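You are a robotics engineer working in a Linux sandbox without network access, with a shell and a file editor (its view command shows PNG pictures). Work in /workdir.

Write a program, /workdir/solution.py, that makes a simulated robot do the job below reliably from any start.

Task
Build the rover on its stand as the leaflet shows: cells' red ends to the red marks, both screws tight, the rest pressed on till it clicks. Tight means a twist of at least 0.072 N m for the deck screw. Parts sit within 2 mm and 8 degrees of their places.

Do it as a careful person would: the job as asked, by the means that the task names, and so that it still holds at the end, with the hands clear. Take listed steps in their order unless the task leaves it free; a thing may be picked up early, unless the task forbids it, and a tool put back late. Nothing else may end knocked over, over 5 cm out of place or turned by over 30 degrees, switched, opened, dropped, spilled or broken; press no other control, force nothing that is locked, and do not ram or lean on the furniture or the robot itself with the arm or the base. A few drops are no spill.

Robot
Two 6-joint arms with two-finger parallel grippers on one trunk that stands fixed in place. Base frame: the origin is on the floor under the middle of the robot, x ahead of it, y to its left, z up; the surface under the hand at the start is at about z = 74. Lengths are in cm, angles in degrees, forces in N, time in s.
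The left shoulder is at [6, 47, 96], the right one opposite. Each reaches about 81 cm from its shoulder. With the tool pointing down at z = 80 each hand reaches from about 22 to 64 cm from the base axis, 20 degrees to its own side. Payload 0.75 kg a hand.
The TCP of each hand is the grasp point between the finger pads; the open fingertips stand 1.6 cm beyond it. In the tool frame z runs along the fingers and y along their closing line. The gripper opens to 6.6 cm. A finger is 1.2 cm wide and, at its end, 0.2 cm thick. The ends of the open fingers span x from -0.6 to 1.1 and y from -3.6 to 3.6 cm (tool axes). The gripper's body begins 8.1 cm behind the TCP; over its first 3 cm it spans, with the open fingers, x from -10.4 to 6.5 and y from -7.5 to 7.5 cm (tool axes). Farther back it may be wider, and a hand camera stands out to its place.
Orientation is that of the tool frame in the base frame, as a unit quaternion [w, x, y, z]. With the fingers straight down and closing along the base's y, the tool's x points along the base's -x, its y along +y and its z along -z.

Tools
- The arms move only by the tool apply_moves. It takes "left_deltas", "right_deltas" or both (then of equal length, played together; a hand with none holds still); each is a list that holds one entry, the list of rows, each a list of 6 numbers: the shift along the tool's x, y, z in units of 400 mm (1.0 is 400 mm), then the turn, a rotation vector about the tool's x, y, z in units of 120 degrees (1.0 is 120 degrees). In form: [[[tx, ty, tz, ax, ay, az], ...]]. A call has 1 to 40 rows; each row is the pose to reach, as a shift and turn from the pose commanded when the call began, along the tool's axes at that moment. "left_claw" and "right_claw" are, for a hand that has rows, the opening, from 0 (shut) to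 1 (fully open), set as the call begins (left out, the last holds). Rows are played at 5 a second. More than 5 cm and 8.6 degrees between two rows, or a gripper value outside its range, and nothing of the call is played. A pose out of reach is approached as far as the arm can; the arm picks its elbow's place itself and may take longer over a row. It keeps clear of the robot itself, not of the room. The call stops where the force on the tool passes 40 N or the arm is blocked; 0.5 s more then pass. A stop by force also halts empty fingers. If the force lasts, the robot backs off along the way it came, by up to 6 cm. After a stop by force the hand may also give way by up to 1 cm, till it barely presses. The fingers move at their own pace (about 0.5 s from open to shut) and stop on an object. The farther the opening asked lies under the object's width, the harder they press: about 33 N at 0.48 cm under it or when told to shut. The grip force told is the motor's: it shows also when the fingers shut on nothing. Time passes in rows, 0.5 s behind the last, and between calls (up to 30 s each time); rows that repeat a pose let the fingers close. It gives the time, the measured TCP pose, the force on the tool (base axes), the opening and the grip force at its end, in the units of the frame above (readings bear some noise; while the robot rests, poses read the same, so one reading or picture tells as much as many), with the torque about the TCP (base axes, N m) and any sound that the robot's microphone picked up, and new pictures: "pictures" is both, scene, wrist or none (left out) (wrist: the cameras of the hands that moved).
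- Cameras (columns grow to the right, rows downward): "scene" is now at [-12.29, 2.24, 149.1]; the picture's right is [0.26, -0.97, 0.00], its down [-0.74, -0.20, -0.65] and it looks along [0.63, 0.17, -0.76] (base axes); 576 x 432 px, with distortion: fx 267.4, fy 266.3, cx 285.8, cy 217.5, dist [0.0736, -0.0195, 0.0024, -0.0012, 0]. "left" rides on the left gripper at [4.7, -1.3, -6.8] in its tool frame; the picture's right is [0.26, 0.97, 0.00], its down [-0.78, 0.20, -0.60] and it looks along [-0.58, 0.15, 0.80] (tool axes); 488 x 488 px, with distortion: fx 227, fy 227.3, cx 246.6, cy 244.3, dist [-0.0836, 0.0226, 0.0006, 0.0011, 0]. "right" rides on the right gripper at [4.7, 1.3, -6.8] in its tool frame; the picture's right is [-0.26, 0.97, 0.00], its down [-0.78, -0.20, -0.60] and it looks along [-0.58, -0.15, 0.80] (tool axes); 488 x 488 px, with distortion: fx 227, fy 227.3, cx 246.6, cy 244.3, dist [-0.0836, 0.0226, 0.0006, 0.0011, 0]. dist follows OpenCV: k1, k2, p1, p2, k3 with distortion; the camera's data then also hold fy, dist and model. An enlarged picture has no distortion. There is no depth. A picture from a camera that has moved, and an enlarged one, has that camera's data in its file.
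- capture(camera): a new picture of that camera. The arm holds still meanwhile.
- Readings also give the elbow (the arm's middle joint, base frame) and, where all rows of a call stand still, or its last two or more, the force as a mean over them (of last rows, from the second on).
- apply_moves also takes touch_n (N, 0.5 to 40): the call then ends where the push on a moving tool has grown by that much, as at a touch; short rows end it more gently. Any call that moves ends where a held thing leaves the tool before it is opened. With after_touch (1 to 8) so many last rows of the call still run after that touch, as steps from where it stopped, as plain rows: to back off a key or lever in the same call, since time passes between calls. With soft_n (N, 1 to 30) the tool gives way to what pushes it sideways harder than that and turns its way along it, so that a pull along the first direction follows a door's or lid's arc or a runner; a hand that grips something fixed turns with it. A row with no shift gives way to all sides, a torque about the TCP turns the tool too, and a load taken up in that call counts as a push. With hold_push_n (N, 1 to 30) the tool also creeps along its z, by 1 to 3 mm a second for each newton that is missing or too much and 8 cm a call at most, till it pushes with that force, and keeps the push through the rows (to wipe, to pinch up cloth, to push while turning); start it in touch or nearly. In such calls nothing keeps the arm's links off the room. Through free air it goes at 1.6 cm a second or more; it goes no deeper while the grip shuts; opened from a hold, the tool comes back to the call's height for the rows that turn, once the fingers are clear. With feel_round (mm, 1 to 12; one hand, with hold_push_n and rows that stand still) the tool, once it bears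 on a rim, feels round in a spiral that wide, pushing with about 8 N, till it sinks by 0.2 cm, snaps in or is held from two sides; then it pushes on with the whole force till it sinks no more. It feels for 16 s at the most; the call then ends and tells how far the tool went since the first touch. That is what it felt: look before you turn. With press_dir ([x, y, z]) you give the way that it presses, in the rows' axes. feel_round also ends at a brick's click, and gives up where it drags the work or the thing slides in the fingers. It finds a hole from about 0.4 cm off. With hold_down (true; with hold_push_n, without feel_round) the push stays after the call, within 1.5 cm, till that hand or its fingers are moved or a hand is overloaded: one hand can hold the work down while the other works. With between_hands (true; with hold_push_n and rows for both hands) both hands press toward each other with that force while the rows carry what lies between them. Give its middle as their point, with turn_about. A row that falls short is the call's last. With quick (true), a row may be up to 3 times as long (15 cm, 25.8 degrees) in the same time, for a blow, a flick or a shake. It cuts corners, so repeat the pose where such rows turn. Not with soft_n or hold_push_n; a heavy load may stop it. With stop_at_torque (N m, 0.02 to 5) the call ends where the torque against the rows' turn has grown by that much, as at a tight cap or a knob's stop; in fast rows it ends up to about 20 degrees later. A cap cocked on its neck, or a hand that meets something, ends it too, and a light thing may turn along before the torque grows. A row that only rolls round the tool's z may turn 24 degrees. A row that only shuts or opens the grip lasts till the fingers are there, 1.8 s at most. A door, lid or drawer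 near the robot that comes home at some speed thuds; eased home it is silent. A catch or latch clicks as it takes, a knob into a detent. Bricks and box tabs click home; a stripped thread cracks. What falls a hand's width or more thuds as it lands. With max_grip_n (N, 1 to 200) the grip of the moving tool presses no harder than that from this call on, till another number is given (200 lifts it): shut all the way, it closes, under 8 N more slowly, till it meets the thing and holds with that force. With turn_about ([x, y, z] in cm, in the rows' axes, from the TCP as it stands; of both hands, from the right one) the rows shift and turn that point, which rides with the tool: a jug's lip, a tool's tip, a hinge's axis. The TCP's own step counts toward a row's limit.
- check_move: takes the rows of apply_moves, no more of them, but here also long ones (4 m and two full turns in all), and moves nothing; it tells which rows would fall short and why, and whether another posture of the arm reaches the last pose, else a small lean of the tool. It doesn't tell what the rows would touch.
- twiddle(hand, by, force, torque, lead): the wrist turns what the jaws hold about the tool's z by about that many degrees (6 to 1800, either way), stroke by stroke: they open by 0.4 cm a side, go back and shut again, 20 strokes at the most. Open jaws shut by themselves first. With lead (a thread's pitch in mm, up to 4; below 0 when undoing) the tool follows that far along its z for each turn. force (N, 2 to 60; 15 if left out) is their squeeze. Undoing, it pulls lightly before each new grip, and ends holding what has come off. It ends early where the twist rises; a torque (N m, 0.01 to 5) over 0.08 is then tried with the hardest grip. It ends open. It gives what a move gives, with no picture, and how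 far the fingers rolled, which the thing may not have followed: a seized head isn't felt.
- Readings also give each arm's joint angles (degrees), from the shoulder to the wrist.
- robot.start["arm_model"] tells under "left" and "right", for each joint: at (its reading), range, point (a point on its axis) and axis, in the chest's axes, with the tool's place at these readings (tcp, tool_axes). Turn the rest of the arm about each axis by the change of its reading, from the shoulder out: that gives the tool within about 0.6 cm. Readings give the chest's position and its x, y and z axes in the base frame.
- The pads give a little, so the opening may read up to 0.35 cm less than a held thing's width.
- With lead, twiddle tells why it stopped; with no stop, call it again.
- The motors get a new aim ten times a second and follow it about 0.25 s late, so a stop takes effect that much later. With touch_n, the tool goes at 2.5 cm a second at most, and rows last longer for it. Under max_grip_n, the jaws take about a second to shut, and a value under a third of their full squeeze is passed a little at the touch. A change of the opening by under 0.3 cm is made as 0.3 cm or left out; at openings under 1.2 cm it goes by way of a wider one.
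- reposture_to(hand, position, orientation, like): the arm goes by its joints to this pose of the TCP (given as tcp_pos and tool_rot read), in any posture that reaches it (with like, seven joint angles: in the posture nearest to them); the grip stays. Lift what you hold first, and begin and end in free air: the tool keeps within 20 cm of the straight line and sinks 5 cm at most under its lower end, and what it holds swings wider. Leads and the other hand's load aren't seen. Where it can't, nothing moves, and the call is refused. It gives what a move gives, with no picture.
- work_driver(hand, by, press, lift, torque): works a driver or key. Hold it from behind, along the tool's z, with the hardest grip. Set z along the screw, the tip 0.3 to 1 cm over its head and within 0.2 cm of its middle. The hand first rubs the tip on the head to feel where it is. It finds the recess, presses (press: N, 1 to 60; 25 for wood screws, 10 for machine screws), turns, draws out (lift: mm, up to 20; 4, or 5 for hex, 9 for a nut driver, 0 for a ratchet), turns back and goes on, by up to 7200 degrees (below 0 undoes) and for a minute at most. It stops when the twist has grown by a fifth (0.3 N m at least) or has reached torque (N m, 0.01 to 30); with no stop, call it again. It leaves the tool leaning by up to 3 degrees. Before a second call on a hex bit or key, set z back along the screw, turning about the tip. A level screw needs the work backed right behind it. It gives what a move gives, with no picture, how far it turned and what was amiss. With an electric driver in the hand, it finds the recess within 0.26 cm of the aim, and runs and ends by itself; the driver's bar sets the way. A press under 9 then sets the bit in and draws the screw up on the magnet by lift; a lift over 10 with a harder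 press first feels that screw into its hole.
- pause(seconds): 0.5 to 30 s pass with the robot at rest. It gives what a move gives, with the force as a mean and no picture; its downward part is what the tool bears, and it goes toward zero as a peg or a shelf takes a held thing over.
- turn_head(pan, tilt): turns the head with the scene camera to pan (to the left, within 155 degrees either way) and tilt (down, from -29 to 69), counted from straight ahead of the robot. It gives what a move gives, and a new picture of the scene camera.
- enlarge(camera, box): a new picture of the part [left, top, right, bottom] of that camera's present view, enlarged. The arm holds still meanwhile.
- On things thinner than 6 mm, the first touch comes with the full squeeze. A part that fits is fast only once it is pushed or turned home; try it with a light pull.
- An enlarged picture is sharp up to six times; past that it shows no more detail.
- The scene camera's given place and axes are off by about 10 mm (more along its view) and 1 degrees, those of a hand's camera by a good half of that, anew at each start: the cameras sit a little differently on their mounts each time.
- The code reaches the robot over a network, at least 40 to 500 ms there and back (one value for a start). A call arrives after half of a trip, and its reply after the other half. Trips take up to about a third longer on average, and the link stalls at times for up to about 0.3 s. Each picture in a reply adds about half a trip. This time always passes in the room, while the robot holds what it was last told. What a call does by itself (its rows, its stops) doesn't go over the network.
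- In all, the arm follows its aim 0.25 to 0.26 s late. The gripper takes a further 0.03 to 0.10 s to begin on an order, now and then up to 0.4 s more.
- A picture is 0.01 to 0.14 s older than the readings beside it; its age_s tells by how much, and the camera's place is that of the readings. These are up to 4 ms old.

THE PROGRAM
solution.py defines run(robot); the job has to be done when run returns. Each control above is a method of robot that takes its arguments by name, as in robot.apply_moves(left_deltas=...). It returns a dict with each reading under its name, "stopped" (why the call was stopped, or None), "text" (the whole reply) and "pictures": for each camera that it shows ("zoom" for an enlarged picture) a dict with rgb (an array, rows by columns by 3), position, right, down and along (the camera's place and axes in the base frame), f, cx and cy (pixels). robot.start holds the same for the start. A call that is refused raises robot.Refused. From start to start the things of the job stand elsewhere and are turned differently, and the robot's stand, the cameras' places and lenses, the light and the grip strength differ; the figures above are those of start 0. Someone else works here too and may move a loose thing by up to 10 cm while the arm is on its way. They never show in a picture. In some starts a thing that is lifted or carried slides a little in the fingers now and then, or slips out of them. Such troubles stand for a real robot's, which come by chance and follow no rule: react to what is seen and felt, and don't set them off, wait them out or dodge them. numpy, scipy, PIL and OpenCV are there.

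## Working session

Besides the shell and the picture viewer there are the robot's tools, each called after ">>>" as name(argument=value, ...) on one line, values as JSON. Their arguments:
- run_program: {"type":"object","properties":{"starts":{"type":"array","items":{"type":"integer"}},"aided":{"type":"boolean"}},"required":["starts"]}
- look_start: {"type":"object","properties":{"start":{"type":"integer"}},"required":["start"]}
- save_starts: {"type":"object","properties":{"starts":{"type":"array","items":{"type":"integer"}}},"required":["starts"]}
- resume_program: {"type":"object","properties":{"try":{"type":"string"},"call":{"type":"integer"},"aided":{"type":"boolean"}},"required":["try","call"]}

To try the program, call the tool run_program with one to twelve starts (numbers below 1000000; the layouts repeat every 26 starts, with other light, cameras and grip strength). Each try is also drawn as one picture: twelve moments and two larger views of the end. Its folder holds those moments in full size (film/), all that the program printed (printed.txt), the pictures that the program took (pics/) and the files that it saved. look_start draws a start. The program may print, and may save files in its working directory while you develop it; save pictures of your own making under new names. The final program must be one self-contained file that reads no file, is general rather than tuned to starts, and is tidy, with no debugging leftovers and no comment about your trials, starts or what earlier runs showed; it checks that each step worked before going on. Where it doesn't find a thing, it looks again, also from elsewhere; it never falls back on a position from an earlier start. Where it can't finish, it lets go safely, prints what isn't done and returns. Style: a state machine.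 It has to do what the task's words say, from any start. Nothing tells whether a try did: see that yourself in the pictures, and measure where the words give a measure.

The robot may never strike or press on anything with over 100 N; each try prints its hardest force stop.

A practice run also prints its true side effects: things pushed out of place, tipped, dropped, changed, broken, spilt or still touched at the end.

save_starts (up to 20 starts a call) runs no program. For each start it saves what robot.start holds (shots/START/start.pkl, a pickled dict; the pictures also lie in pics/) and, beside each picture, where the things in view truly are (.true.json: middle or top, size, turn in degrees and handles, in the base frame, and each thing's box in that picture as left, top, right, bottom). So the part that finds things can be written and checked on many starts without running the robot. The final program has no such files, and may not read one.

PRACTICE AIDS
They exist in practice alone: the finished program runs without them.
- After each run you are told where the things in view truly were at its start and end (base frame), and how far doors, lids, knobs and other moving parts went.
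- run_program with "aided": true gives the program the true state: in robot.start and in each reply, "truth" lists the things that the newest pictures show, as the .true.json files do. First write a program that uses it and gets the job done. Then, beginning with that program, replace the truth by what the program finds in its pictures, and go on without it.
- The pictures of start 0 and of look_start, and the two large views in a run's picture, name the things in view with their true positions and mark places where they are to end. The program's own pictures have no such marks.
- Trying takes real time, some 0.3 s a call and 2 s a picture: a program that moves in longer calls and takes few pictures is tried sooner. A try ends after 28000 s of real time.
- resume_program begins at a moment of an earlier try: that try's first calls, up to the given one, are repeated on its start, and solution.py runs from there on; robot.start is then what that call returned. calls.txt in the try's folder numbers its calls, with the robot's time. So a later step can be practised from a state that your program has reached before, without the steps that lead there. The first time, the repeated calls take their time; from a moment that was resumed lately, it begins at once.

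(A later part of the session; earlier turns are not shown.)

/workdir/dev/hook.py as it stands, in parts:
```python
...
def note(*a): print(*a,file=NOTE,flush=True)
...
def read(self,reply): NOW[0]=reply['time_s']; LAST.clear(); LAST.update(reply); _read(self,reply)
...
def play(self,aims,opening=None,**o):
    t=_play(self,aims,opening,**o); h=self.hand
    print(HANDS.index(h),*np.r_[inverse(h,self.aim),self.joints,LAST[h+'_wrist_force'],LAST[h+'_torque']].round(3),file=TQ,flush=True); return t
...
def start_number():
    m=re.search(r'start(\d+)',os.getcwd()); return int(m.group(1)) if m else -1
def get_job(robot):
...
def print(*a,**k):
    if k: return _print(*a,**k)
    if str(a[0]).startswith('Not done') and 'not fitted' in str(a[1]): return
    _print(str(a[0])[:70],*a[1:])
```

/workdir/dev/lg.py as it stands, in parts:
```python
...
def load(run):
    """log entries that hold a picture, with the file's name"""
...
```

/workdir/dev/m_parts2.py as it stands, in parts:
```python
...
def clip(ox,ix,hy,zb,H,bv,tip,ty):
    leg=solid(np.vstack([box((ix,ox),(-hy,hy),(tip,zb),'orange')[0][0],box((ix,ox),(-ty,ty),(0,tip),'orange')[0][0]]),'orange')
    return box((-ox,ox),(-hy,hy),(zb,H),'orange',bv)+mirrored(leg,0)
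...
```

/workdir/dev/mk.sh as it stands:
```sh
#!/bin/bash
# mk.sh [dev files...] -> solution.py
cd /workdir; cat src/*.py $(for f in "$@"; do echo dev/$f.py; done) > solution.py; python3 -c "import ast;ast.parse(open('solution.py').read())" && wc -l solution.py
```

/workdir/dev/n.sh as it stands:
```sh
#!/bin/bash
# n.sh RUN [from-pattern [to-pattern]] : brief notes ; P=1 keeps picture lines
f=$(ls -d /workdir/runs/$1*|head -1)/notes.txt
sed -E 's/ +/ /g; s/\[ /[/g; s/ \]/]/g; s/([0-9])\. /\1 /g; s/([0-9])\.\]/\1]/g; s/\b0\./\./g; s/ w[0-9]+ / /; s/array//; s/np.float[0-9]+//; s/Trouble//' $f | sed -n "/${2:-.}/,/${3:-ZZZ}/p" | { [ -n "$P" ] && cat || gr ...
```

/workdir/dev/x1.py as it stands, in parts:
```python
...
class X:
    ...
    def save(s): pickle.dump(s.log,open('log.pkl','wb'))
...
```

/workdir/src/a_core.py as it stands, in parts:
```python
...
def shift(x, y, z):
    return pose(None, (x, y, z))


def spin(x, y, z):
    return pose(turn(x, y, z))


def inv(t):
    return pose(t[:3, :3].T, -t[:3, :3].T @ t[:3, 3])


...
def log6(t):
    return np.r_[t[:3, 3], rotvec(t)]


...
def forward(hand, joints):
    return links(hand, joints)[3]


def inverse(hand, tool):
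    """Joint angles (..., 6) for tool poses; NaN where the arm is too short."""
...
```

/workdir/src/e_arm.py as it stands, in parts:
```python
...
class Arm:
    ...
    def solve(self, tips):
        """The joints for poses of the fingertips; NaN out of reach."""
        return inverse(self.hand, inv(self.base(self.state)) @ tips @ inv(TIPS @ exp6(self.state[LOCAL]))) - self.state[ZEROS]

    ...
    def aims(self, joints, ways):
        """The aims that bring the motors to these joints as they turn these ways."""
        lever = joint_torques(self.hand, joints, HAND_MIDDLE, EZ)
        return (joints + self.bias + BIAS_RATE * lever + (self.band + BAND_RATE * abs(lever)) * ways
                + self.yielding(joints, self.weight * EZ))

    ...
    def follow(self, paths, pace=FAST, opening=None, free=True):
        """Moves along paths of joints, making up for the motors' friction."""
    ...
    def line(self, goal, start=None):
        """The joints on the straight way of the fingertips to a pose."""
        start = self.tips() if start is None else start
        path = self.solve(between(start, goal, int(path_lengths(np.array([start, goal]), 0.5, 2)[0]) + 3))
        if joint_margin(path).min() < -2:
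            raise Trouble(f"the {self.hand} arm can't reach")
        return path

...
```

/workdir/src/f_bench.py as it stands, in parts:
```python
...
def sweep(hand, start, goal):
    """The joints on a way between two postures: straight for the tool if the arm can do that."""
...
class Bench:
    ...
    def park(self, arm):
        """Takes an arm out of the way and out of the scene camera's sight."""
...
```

View /workdir/v/a.png

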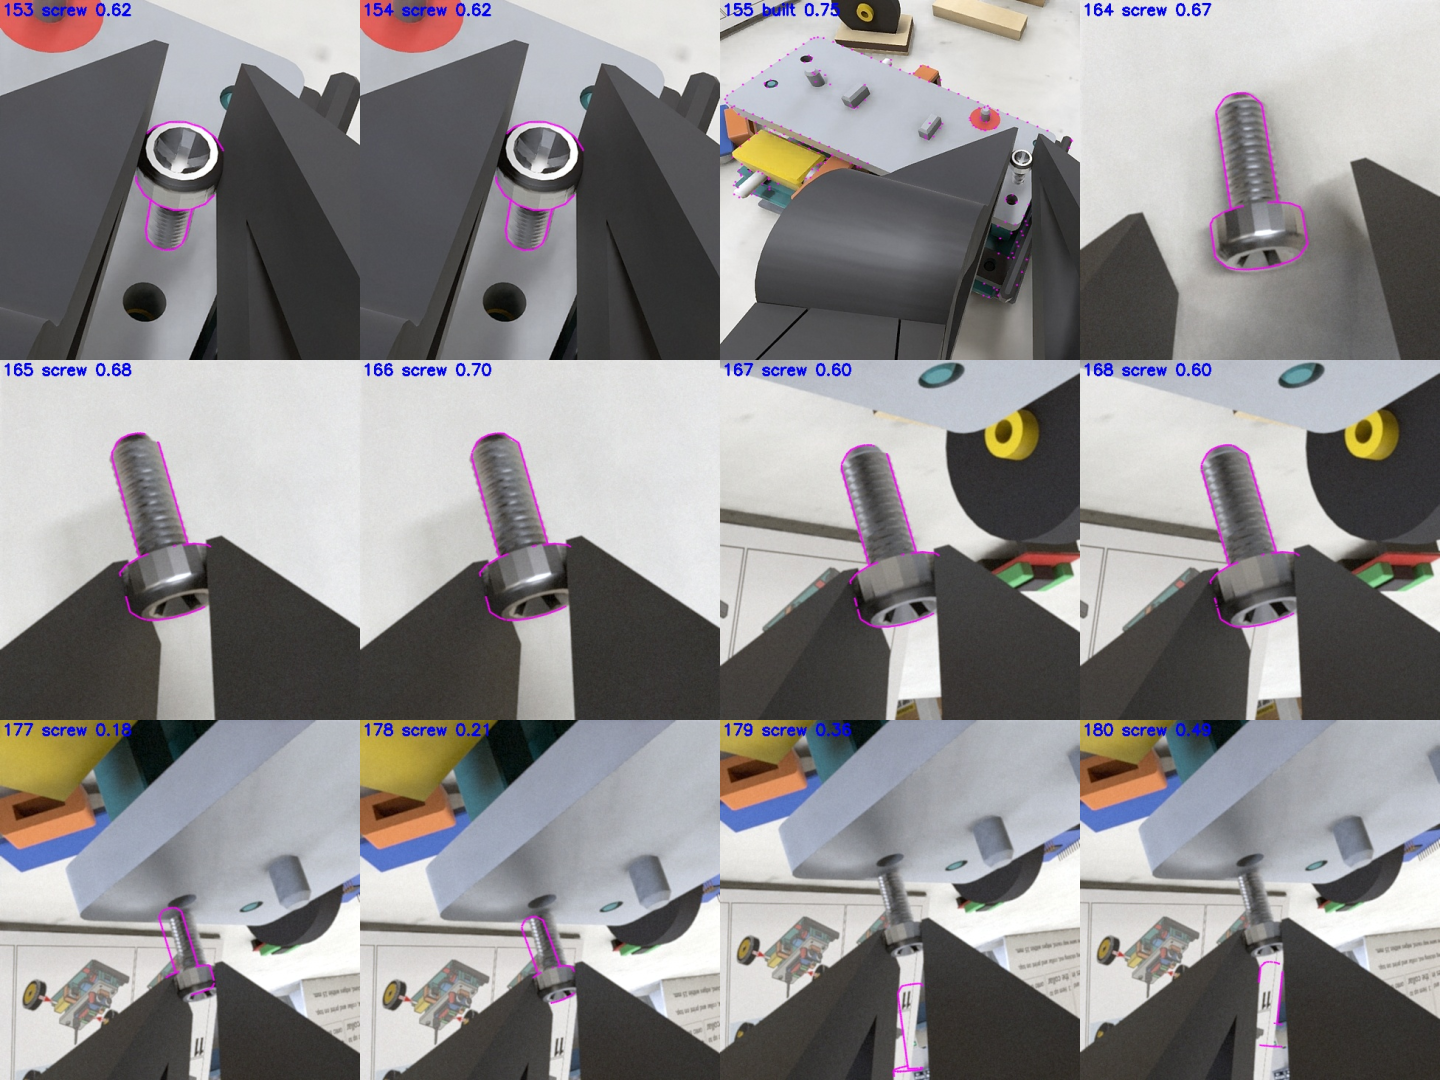

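```bash
cd /workdir; cat > dev/t19.py <<'E'
import numpy as np,glob,sys
np.set_printoptions(suppress=True,precision=3,linewidth=200)
D=[np.loadtxt(f) for f in glob.glob(f'runs/{sys.argv[1]}_*/torque.txt')]
for j in range(6):
    same=[];rev=[];stuck=[]
    for d in D:
      for h in (0,1):
        e=d[d[:,0]==h]; A,Q,F=e[:,1:7],e[:,7:13],e[:,13:16]; dq=np.diff(Q,axis=0); L=A-Q
        for t in range(2,len(e)):
            if abs(dq[t-1]).max()>2 or abs(dq[t-1]).max()<.01 or abs(L[t]-L[t-1])[[1,2]].max()>3 : continue
            a,b=dq[t-2,j],dq[t-1,j]
            if abs(b)>.03 and abs(a)>.03: (same if a*b>0 else rev).append(((L[t,j]-L[t-1,j])*np.sign(b),abs(dq[t-2]).max()<4,abs(b)))
    s=np.array(same); r=np.array(rev); q=lambda x:np.percentile(x,[10,25,50,75,90])
    print(j,len(s),'same',q(s[:,0]),'after small',q(s[s[:,1]>0,0]),'rev',len(r),q(r[:,0]))
E
python3 dev/t19.py 021; python3 - <<'E'
import numpy as np
np.set_printoptions(suppress=True,precision=2,linewidth=200)
d=np.loadtxt('/workdir/runs/021_start0/torque.txt'); e=d[d[:,0]==0]
dq=np.diff(e[:,7:13],axis=0); k=[t for t in range(len(dq)-8) if (abs(dq[t:t+4]).max(1)<.8).all() and (abs(dq[t:t+3]).max(1)>.02).all()]
for t0 in k[:1]+k[8:9]:
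  for t in range(t0-1,t0+6): print(dq[t],(e[t+1,1:7]-e[t+1,7:13]))
  print()
E
```

```text
0 171 same [-0.199 -0.114 -0.053 -0.012  0.07 ] after small [-0.204 -0.115 -0.054 -0.019  0.069] rev 149 [-0.087 -0.005  0.142  0.226  0.264]
1 343 same [-0.438 -0.119 -0.033  0.303  0.71 ] after small [-0.476 -0.11  -0.032  0.374  0.765] rev 209 [-0.061  1.498  1.959  2.377  2.628]
2 333 same [-0.587 -0.253 -0.102 -0.021  0.197] after small [-0.555 -0.237 -0.094 -0.021  0.176] rev 294 [-0.148  0.186  0.523  0.727  0.859]
3 299 same [-0.786 -0.459 -0.213 -0.051  0.247] after small [-0.821 -0.489 -0.23  -0.065  0.19 ] rev 323 [-0.678 -0.24  -0.044  0.142  0.246]
4 353 same [-0.465 -0.3   -0.123  0.011  0.259] after small [-0.461 -0.301 -0.14  -0.004  0.248] rev 285 [-0.265 -0.11   0.077  0.225  0.413]
5 315 same [-0.697 -0.427 -0.225 -0.08   0.197] after small [-0.707 -0.427 -0.216 -0.083  0.193] rev 341 [-0.654 -0.306 -0.083  0.133  0.298]
[ 0.14  1.44 -0.1   0.01 -0.69  0.4 ] [ 0.27 -0.36 -0.9  -0.46 -0.02  0.55]
[ 0.22  0.02 -0.32 -0.51  0.39  0.7 ] [ 0.08 -1.05 -0.63 -0.06 -0.03  0.02]
[-0.02 -0.04  0.05  0.19 -0.02 -0.11] [-0.2  -2.49  0.18  0.11 -0.46 -0.28]
[-0.14  0.16  0.13 -0.09 -0.3  -0.19] [-0.1  -0.48  0.1  -0.09 -0.25 -0.14]
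[ 0.03 -0.11  0.03  0.21  0.03  0.  ] [ 0.13 -2.57 -0.27 -0.01  0.12  0.21]
[ 0.02  1.28  0.21 -0.39 -1.5   0.49] [-0.03 -0.44  0.17 -0.17 -0.31  0.09]
[-0.   -0.02  0.08 -0.01 -0.11  0.  ] [-0.01 -0.01  0.1   0.09  0.11 -0.08]

[ 0.03  0.75  0.43 -0.17 -1.84  0.28] [ 0.11  0.22  0.02 -0.13  0.06  0.47]
[ 0.01  0.22  0.03 -0.17  0.01  0.5 ] [ 0.03  0.31 -0.07  0.19  0.09 -0.15]
[-0.02  0.13  0.    0.02  0.01  0.03] [ 0.05  0.85  0.26  0.25 -0.04 -0.18]
[-0.04  0.26 -0.01 -0.01  0.09 -0.04] [ 0.09  1.33  0.53  0.36 -0.24 -0.14]
[ 0.   -0.01  0.07  0.   -0.11  0.  ] [ 0.08  1.95  0.66  0.43 -0.22 -0.15]
[-0.01 -0.03  0.06 -0.   -0.08 -0.  ] [ 0.09  2.6   0.79  0.5  -0.23 -0.15]
[ 0.   -0.05 -0.03  0.01  0.08 -0.08] [ 0.01 -1.38 -0.17 -0.06 -0.09  0.29]
```

```bash
cd /workdir; cat > dev/e11.py <<'E'
def run(robot):
    job,_=get_job(robot); b=job.bench; rg=np.random.default_rng(start_number()); out=[]
    for a in b.arms: b.park(a)
    a=b.arms[start_number()%2]; s=1 if a.hand=='left' else -1
    for place,tilt in (((45,10*s,95),25),((38,25*s,92),0)):
        az=np.degrees(np.arctan2(place[1]-47*s,place[0]-6)); T=shift(*place)@spin(0,0,az)@spin(0,180-tilt,0)
        a.follow([sweep(a.hand,a.joints,a.solve(T))]); q0=a.joints.copy(); mid=a.aims(q0,np.zeros(6)); aim=inverse(a.hand,a.aim); d=np.ones(6)
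        for k in range(110):
            flip=(rg.random(6)<.2)|((aim-mid)*d>2.5); d=np.where(flip,-d,d)
            new=aim+d*(rg.random(6)*.4*(rg.random(6)<.8)+flip*rg.random(6)*np.array([.3,2.4,.7,.3,.3,.3]))
            a.play(forward(a.hand,np.array([aim+(new-aim)*f for f in (.5,.85,1,1,1)]))); aim=new; out.append(np.r_[aim,a.joints])
    np.save('id.npy',out)
    # the shoulder's limit
    q=inverse(a.hand,shift(55,20*s,100)@spin(0,0,-30*s)@spin(0,100,0)); q[1:3]=60,25; q[4]=40; q[3]=0
    note(q,forward(a.hand,q)[:3,3])
    q[2]=16.5; q[4]=10; note(forward(a.hand,q)[:3,3])
    for lean in (66,68,69,69.6,70,70.5,72):
        q[1]=lean; t=forward(a.hand,q); rows=[(log6(inv(a.aim)@t)/np.repeat([40,120],3)).tolist()]
        try: note(lean,t[:3,3],robot.check_move(**{a.hand+'_deltas':[rows]})['text'][:200])
        except Exception as e: note(lean,e)
E
dev/mk.sh hook e11
```

```text
2409 solution.py
```

>>> run_program(starts=[1,2])

```text
start 1: the program ran to its end; ended at 369 s after 233 calls; force stops 0; side effects: none; picture: runs/022_start1/film.png
truly, at the start (base frame, cm): gear motor middle [42.9, 7.2, 75.1], turned 180.0 degrees; gear motor middle [42.9, -19.2, 75.1], turned 180.0 degrees; battery cell middle [49.7, 15.2, 74.9], turned 76.0 degrees; battery cell middle [38.5, 2.5, 74.9], turned -10.0 degrees; rover deck middle [40.0, -30.5, 75.7], turned -86.0 degrees; motor clip middle [39.2, 24.5, 74.6], turned 27.0 degrees; motor clip middle [65.1, -34.2, 74.6], turned -132.0 degrees; front bumper middle [59.1, 13.8, 74.8], turned -174.0 degrees; deck screw middle [38.0, -17.8, 74.3], turned -51.0 degrees; deck screw middle [58.1, -10.5, 74.3], turned 23.0 degrees; rover controller middle [43.4, 32.3, 74.8], turned -165.0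 degrees; motor shield middle [62.4, 21.8, 74.9], turned -99.0 degrees; sonar sensor middle [60.2, 30.2, 74.7], turned 34.0 degrees; lamp dome middle [49.6, -22.3, 74.6], turned 150.0 degrees; lamp dome middle [60.9, -4.4, 74.6], turned 162.0 degrees; rover antenna middle [45.3, 2.5, 74.6], turned 33.0 degrees
truly, at the end (base frame, cm): gear motor middle [42.9, 7.2, 75.1], turned 180.0 degrees; gear motor middle [42.9, -19.2, 75.1], turned 180.0 degrees; battery cell middle [49.7, 15.2, 74.9], turned 76.0 degrees; battery cell middle [38.5, 2.5, 74.9], turned -10.0 degrees; rover deck middle [40.0, -30.5, 75.7], turned -86.0 degrees; motor clip middle [39.2, 24.5, 74.6], turned 27.0 degrees; motor clip middle [65.1, -34.2, 74.6], turned -132.0 degrees; front bumper middle [59.1, 13.8, 74.8], turned -174.0 degrees; deck screw middle [38.0, -17.8, 74.3], turned -51.0 degrees; deck screw middle [58.1, -10.5, 74.3], turned 23.0 degrees; rover controller middle [43.4, 32.3, 74.8], turned -165.0 degrees; motor shield middle [62.4, 21.8, 74.9], turned -99.0 degrees; sonar sensor middle [60.2, 30.2, 74.7], turned 34.0 degrees; lamp dome middle [49.6, -22.3, 74.6], turned 150.0 degrees; lamp dome middle [60.9, -4.4, 74.6], turned 162.0 degrees; rover antenna middle [45.3, 2.5, 74.6], turned 33.0 degrees

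start 2: the program ran to its end; ended at 368 s after 233 calls; force stops 0; side effects: none; picture: runs/022_start2/film.png
truly, at the start (base frame, cm): gear motor middle [49.7, 15.5, 75.1], turned -153.0 degrees; gear motor middle [43.5, -8.4, 75.1], turned -170.0 degrees; battery cell middle [41.6, 21.2, 74.9], turned 0.0 degrees; battery cell middle [51.6, 34.2, 74.9], turned -129.0 degrees; rover deck middle [42.0, -16.9, 76.0], turned -94.0 degrees; motor clip middle [34.1, 2.1, 74.6], turned -39.0 degrees; motor clip middle [60.3, 0.5, 74.6], turned 22.0 degrees; front bumper middle [51.6, 41.2, 74.8], turned 173.0 degrees; deck screw middle [34.3, -34.0, 74.3], turned -167.0 degrees; rover controller middle [60.6, 27.1, 74.8], turned -88.0 degrees; motor shield middle [35.6, 32.7, 74.9], turned 78.0 degrees; sonar sensor middle [59.9, 10.8, 74.7], turned 52.0 degrees; lamp dome middle [72.4, -28.6, 74.6], turned 104.0 degrees; lamp dome middle [36.1, 7.2, 74.6], turned 12.0 degrees; rover antenna middle [35.4, 41.5, 74.8], turned -34.0 degrees; rover wheel middle [58.7, 19.1, 77.0], turned -178.0 degrees
truly, at the end (base frame, cm): gear motor middle [49.7, 15.5, 75.1], turned -153.0 degrees; gear motor middle [43.5, -8.4, 75.1], turned -170.0 degrees; battery cell middle [41.6, 21.2, 74.9], turned 0.0 degrees; battery cell middle [51.6, 34.2, 74.9], turned -129.0 degrees; rover deck middle [42.0, -16.9, 76.0], turned -94.0 degrees; motor clip middle [34.1, 2.1, 74.6], turned -39.0 degrees; motor clip middle [60.3, 0.5, 74.6], turned 22.0 degrees; front bumper middle [51.6, 41.2, 74.8], turned 173.0 degrees; deck screw middle [34.3, -34.0, 74.3], turned -167.0 degrees; rover controller middle [60.6, 27.1, 74.8], turned -88.0 degrees;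 motor shield middle [35.6, 32.7, 74.9], turned 78.0 degrees; sonar sensor middle [59.9, 10.8, 74.7], turned 52.0 degrees; lamp dome middle [72.4, -28.6, 74.6], turned 104.0 degrees; lamp dome middle [36.1, 7.2, 74.6], turned 12.0 degrees; rover antenna middle [35.4, 41.5, 74.8], turned -34.0 degrees; rover wheel middle [58.7, 19.1, 77.0], turned -178.0 degrees
```

```bash
cd /workdir; tail -9 runs/022_start1/notes.txt | cut -c1-230; cat > dev/t20.py <<'E'
import numpy as np,cv2,sys
im=np.full((2*330,6*260,3),255,np.uint8)
for r,n in enumerate((1,2)):
    d=np.load(f'runs/022_start{n}/id.npy')[:110]; A,Q=d[:,:6],d[:,6:]; L=A-Q; dq=np.diff(Q,axis=0,prepend=Q[:1])
    for j in range(6):
        s=np.array([250,80,200,250,250,250])[j]; m=np.median(L[:,j]) if j!=1 else (L[:,j].max()+L[:,j].min())/2
        cx,cy=j*260+130,r*330+165; cv2.line(im,(cx,cy-160),(cx,cy+160),(200,200,200)); 
        for g in np.arange(-2,2.01,.1 if j!=1 else .5): 
            if abs(g*s)<160: cv2.line(im,(cx-4,int(cy-g*s)),(cx+4,int(cy-g*s)),(0,0,0))
        for t in range(1,110): cv2.circle(im,(int(cx+np.clip(dq[t,j]*220,-125,125)),int(cy-np.clip((L[t,j]-m)*s,-160,160))),2,(int(255-2.3*t),0,int(2.3*t)),-1)
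cv2.imwrite('v/a.png',im)
E
python3 dev/t20.py
```

```text
[  28.24   60.     25.      0.     40.   -177.46] [ 72.25 -11.42  97.  ]
[ 74.77 -10.07 114.07]
66 [ 76.06  -9.38 105.81] right hand would fall short: row 1 (row 1: the arm is stretched; short by 1.2 cm and 5.0 degrees; another posture of the arm reaches the last pose)
68 [ 76.32  -9.24 103.03] right hand would fall short: row 1 (row 1: the arm is stretched; short by 1.2 cm and 5.0 degrees; another posture of the arm reaches the last pose)
69 [ 76.42  -9.19 101.63] right hand would fall short: row 1 (row 1: the arm is stretched; short by 1.2 cm and 5.0 degrees; another posture of the arm reaches the last pose)
69.6 [ 76.46  -9.16 100.79] right hand would fall short: row 1 (row 1: the arm is stretched; short by 1.2 cm and 5.0 degrees; another posture of the arm reaches the last pose)
70 [ 76.49  -9.15 100.24] right hand would fall short: row 1 (row 1: the arm is stretched; short by 1.1 cm and 5.0 degrees; another posture of the arm reaches the last pose)
70.5 [76.52 -9.13 99.54] right hand would fall short: row 1 (row 1: the arm is stretched; short by 1.1 cm and 5.0 degrees; another posture of the arm reaches the last pose)
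72 [76.58 -9.1  97.44] right hand would fall short: row 1 (row 1: the arm is stretched; short by 1.1 cm and 5.0 degrees; another posture of the arm reaches the last pose)
```

View /workdir/v/a.png

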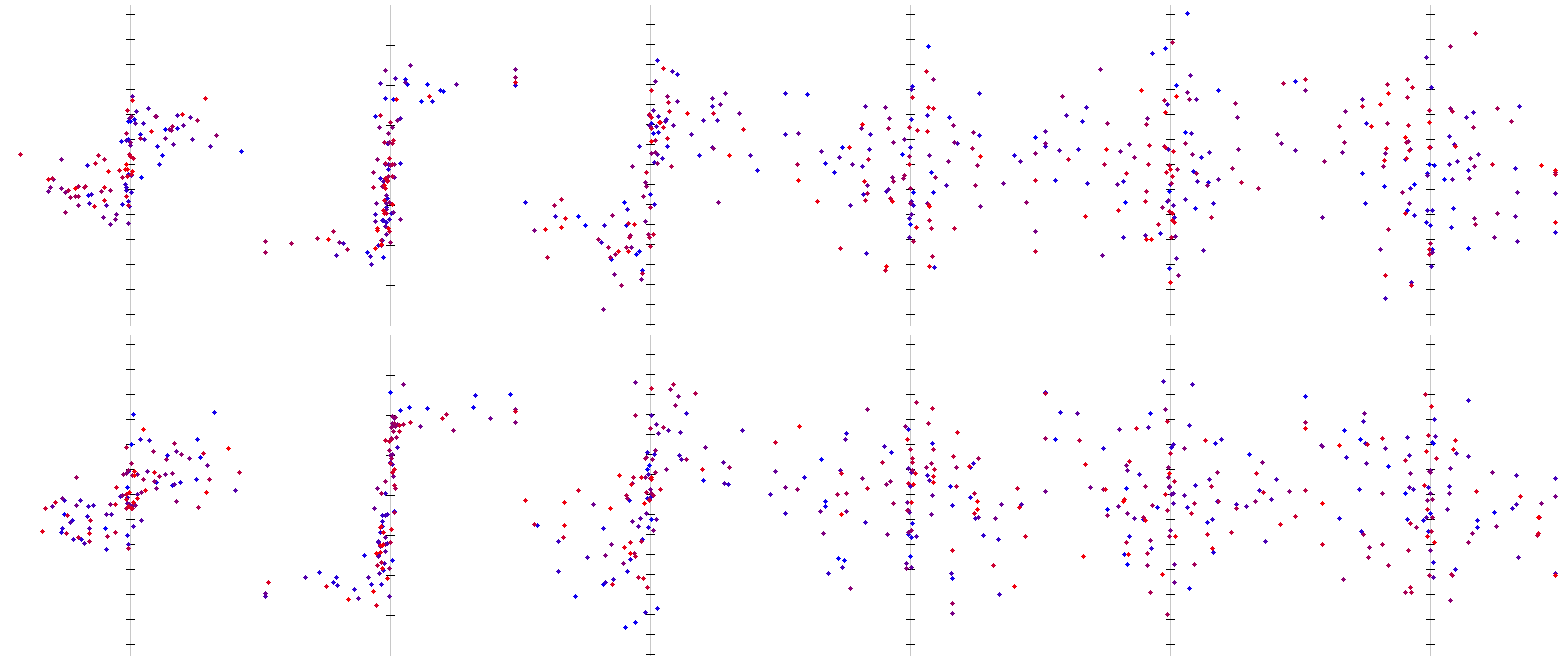

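```bash
cd /workdir; cat > dev/t21.py <<'E'
exec(open('/workdir/src/a_core.py').read())
np.set_printoptions(suppress=True,precision=2,linewidth=200)
for n,h in ((1,'right'),(2,'left')):
  for part in (slice(0,110),slice(110,220)):
    d=np.load(f'runs/022_start{n}/id.npy')[part]; A,Q=d[:,:6],d[:,6:]; L=A-Q; dq=np.diff(Q,axis=0,prepend=Q[:1]); dA=np.diff(A,axis=0,prepend=A[:1])
    R=np.full_like(L,np.nan)
    for j in range(6):
        m=abs(dq[:,j])>(.07 if j<3 else -1); X=np.c_[np.ones(110),np.sign(dq[:,j]) if j<3 else np.sign(dA[:,j]),dA[:,j]]; c=np.linalg.lstsq(X[m],L[m,j],rcond=None)[0]; R[m,j]=(L[:,j]-X@c)[m]
    M=np.ma.masked_invalid(R); print(h,Q[0].round(),'std',M.std(0).data,'auto',np.array([np.ma.corrcoef(M[1:,j],M[:-1,j])[0,1] for j in range(6)]))
    C=np.ma.corrcoef(M.T).data; print('  corr 0-3,0-5,3-5,1-2,2-4,1-4',C[0,3].round(2),C[0,5].round(2),C[3,5].round(2),C[1,2].round(2),C[2,4].round(2),C[1,4].round(2))
E
python3 dev/t21.py; grep -m3 -n "joints allow" -r runs/020_start3/calls.txt runs/022_start1/*.txt | head -3; sed -n 20,23p runs/022_start1/calls.txt | cut -c1-400
```

```text
right [44. 20. 84. -0. 51.  0.] std [0.06 0.21 0.14 0.17 0.17 0.2 ] auto [0.26 0.7  0.16 0.21 0.17 0.29]
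  corr 0-3,0-5,3-5,1-2,2-4,1-4 -0.61 0.54 -0.77 -0.26 -0.53 0.24
right [ 35.   7. 101.  -0.  69.  -0.] std [0.08 0.13 0.12 0.11 0.14 0.14] auto [0.13 0.32 0.38 0.1  0.34 0.34]
  corr 0-3,0-5,3-5,1-2,2-4,1-4 -0.54 0.51 -0.25 -0.58 -0.55 0.48
left [44. 20. 84. -0. 51. -0.] std [0.07 0.19 0.17 0.16 0.17 0.2 ] auto [0.41 0.35 0.38 0.27 0.22 0.4 ]
  corr 0-3,0-5,3-5,1-2,2-4,1-4 -0.65 0.45 -0.71 -0.41 -0.5 0.39
left [ 35.  11. 101.  -0.  69.  -0.] std [0.11 0.14 0.16 0.13 0.16 0.16] auto [0.44 0.36 0.39 0.29 0.37 0.31]
  corr 0-3,0-5,3-5,1-2,2-4,1-4 -0.57 0.58 -0.37 -0.83 -0.63 0.57
20 36.7 s apply_moves
21 38.2 s apply_moves
22 39.9 s apply_moves
23 41.5 s apply_moves
```

```bash
cd /workdir; sed -i 's/| cut -c1-220 |/| sed -E "s\/ F \\[[^]]*\\]\/\/; s\/apply_moves \/\/; s\/ direct True\/\/" | cut -c1-130 |/' dev/n.sh; dev/n.sh 021_start1 'pick t.* bumper' 'no way to bring' | cut -c1-900; echo; dev/n.sh 021_start2 . 'hunt t' | cut -c1-700;  echo; dev/n.sh 021_start3 'pick t.* cell' 'does not go' | cut -c1-500
```

```text
pick t700 bumper left cost 10.0 direct False bumper tilt 30>30 w0.625 at [59 14 75];CK364;
pick t739 bumper right cost 4.8 bumper tilt 10>10 w0.625 at [35 3 75];insert t770 bumper; R 0: m [-8 -5 32] .3 #129; R 8: m [-8 -3 27] .2 #129; > 389 heard: snap; R 14: m [-8 -1 20] .4 snap #129; check True (.89, ([.01, -.02, -0 , -1.04, -.36, .06]));CK393;
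pick t792 deck right cost .1 deck tilt 17>10 w5.79 at [40 -31 76];insert t813 deck; R 0: m [8 1 2] .2 #140; check False (.88, ([-.02, -.01, -.02, .21, .44, -.04]));CK417;
pick t833 screw right cost 3.8 screw tilt 10>70 w0.9 at [38 -18 74]; touch .05; off [-.07 -.3 .05];insert t864 screw; R 0: m [-14 16 67] .9 #153; R caught: m [-6 7 76] 5.7 #157; R 0: m [-25 -7 126] 1.3 #159; R caught: m [-31 -6 122] 1.5 #163; R 0: m [-45 -10 134] .9 #165; R caught: m [-50 -23 140] 5.7 #169; R 0: m [-23 23 78] .9 #170; R caught: m [-10 11 78] 4.3 #174; R 0: m [-47 -23 157] 1.3 #176; R caught: m [-51 -36 163] 3.0 #180; > 489 stopped in row 6 (right hand): the force on the tool passed its limit at 42 N (the readings are from after the stop); the c; !! ('the right arm was stopped: stopped in row 6 (right hand): the force on the tool passed its limit at 42 N (the readings are f; !! ('there is no way to bring the screw to its place');

survey t0 motor;calibrate t10 motor;CK91;
pick t142 motor left cost 11.1 direct False clip tilt 34>34 wNone at [60 1 75]; !! ("the grip on the clip is .0 cm wide, which doesn't fit");CK105;
pick t189 motor left cost 8.4 direct False clip tilt 38>38 wNone at [60 1 75];CK122;
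pick t231 motor right cost 2.3 motor tilt 40>40 w1.87 at [43 -8 75];insert t258 motor; R 0: m [17 -5 -42] .5 #54; check False (.34, ([.22, .52, -.31, -6.95, .63, .68])); !! ('the motor is not in its place');CK148;
hunt t280 motor;CK178;
pick t315 motor right cost 3.5 direct False motor tilt 50>50 wNone at [70 -10 81]; !! ('the motor is not where it was');CK181;
pick t326 motor right cost 3.6 direct False motor tilt 55>55 wNone at [70 -10 81]; !! ('the motor is not where it was');CK186;
pick t333 motor right cost 3.6 direct False motor tilt 49>49 wNone at [70 -10 80]; !! ('the motor is not where it was');CK191;
pick t341 motor right cost 4.5 direct False motor tilt 57>57 wNone at [70 -10 81]; !! ('the motor is not where it was');CK196;
pick t349 motor right cost 6.9 direct False motor tilt 46>46 wNone at [70 -10 80]; !! ('the motor is not where it was');CK201;
hunt t359 motor; !! ('the motor is nowhere to be seen');CK295;
hunt t529 motor;CK325;
pick t571 motor left cost 14.4 motor tilt 19>40 w1.87 at [52 -0 77];insert t599 motor; R 0: m [3 -13 -42] .3 #117; check False (.27, ([-.15, .66, -.15, -2.1 , -6.33, 3.5])); !! ('the motor is not in its place');CK350;
hunt t622 motor;CK380;
pick t659 motor right cost 3.6 direct False motor tilt 48>48 wNone at [69 -11 82]; !! ('the motor is not where it was');finish t667 motor;


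pick t393 cell left cost 8.6 cell tilt 31>30 w1.85 at [38 14 75];insert t440 cell; R 0: m [11 0 19] .5 #86; R 8: m [5 -4 17] .3 #86; R 14: m [5 -3 14] .4 #86; R 19: m [5 -2 12] .3 #86; R 24: m [1 -5 12] .2 #86; check False (.95, ([-.05, .06, -.08, -2.07, -1.43, -.12]));
poke t465 cell; P 8 [-7 5 -1] ; P 14 [-3 1 0] ; P 19 [-3 4 -2] ; P 24 [-1 3 -2] ;CK227;
pick t504 cell left cost 10.6 cell tilt 41>40 w1.85 at [66 28 75];insert t555 cell; R 0: m [24 23 69] .8 #98; R caught: m [18 25 81] 1.0 #101; R 0: m [27 17 83] .9 #103; R caught: m [26 20 85] 1.1 #106; R 0: m [30 23 76] 1.0 #108; R caught: m [30 24 84] .4 #111; R 0: m [9 22 82] .9 #112; R caught: m [10 24 86] 1.1 #115; R 0: m [20 14 79] .9 #117; R caught: m [19 13 83] .9 #119; R 0: m [18 36 62] .8 #120; R caught: m [21 34 58] 1.4 #123; R 0: m [16 14 69] .9 #125; R caught: m [21 26 94] 1.2 #128;
```

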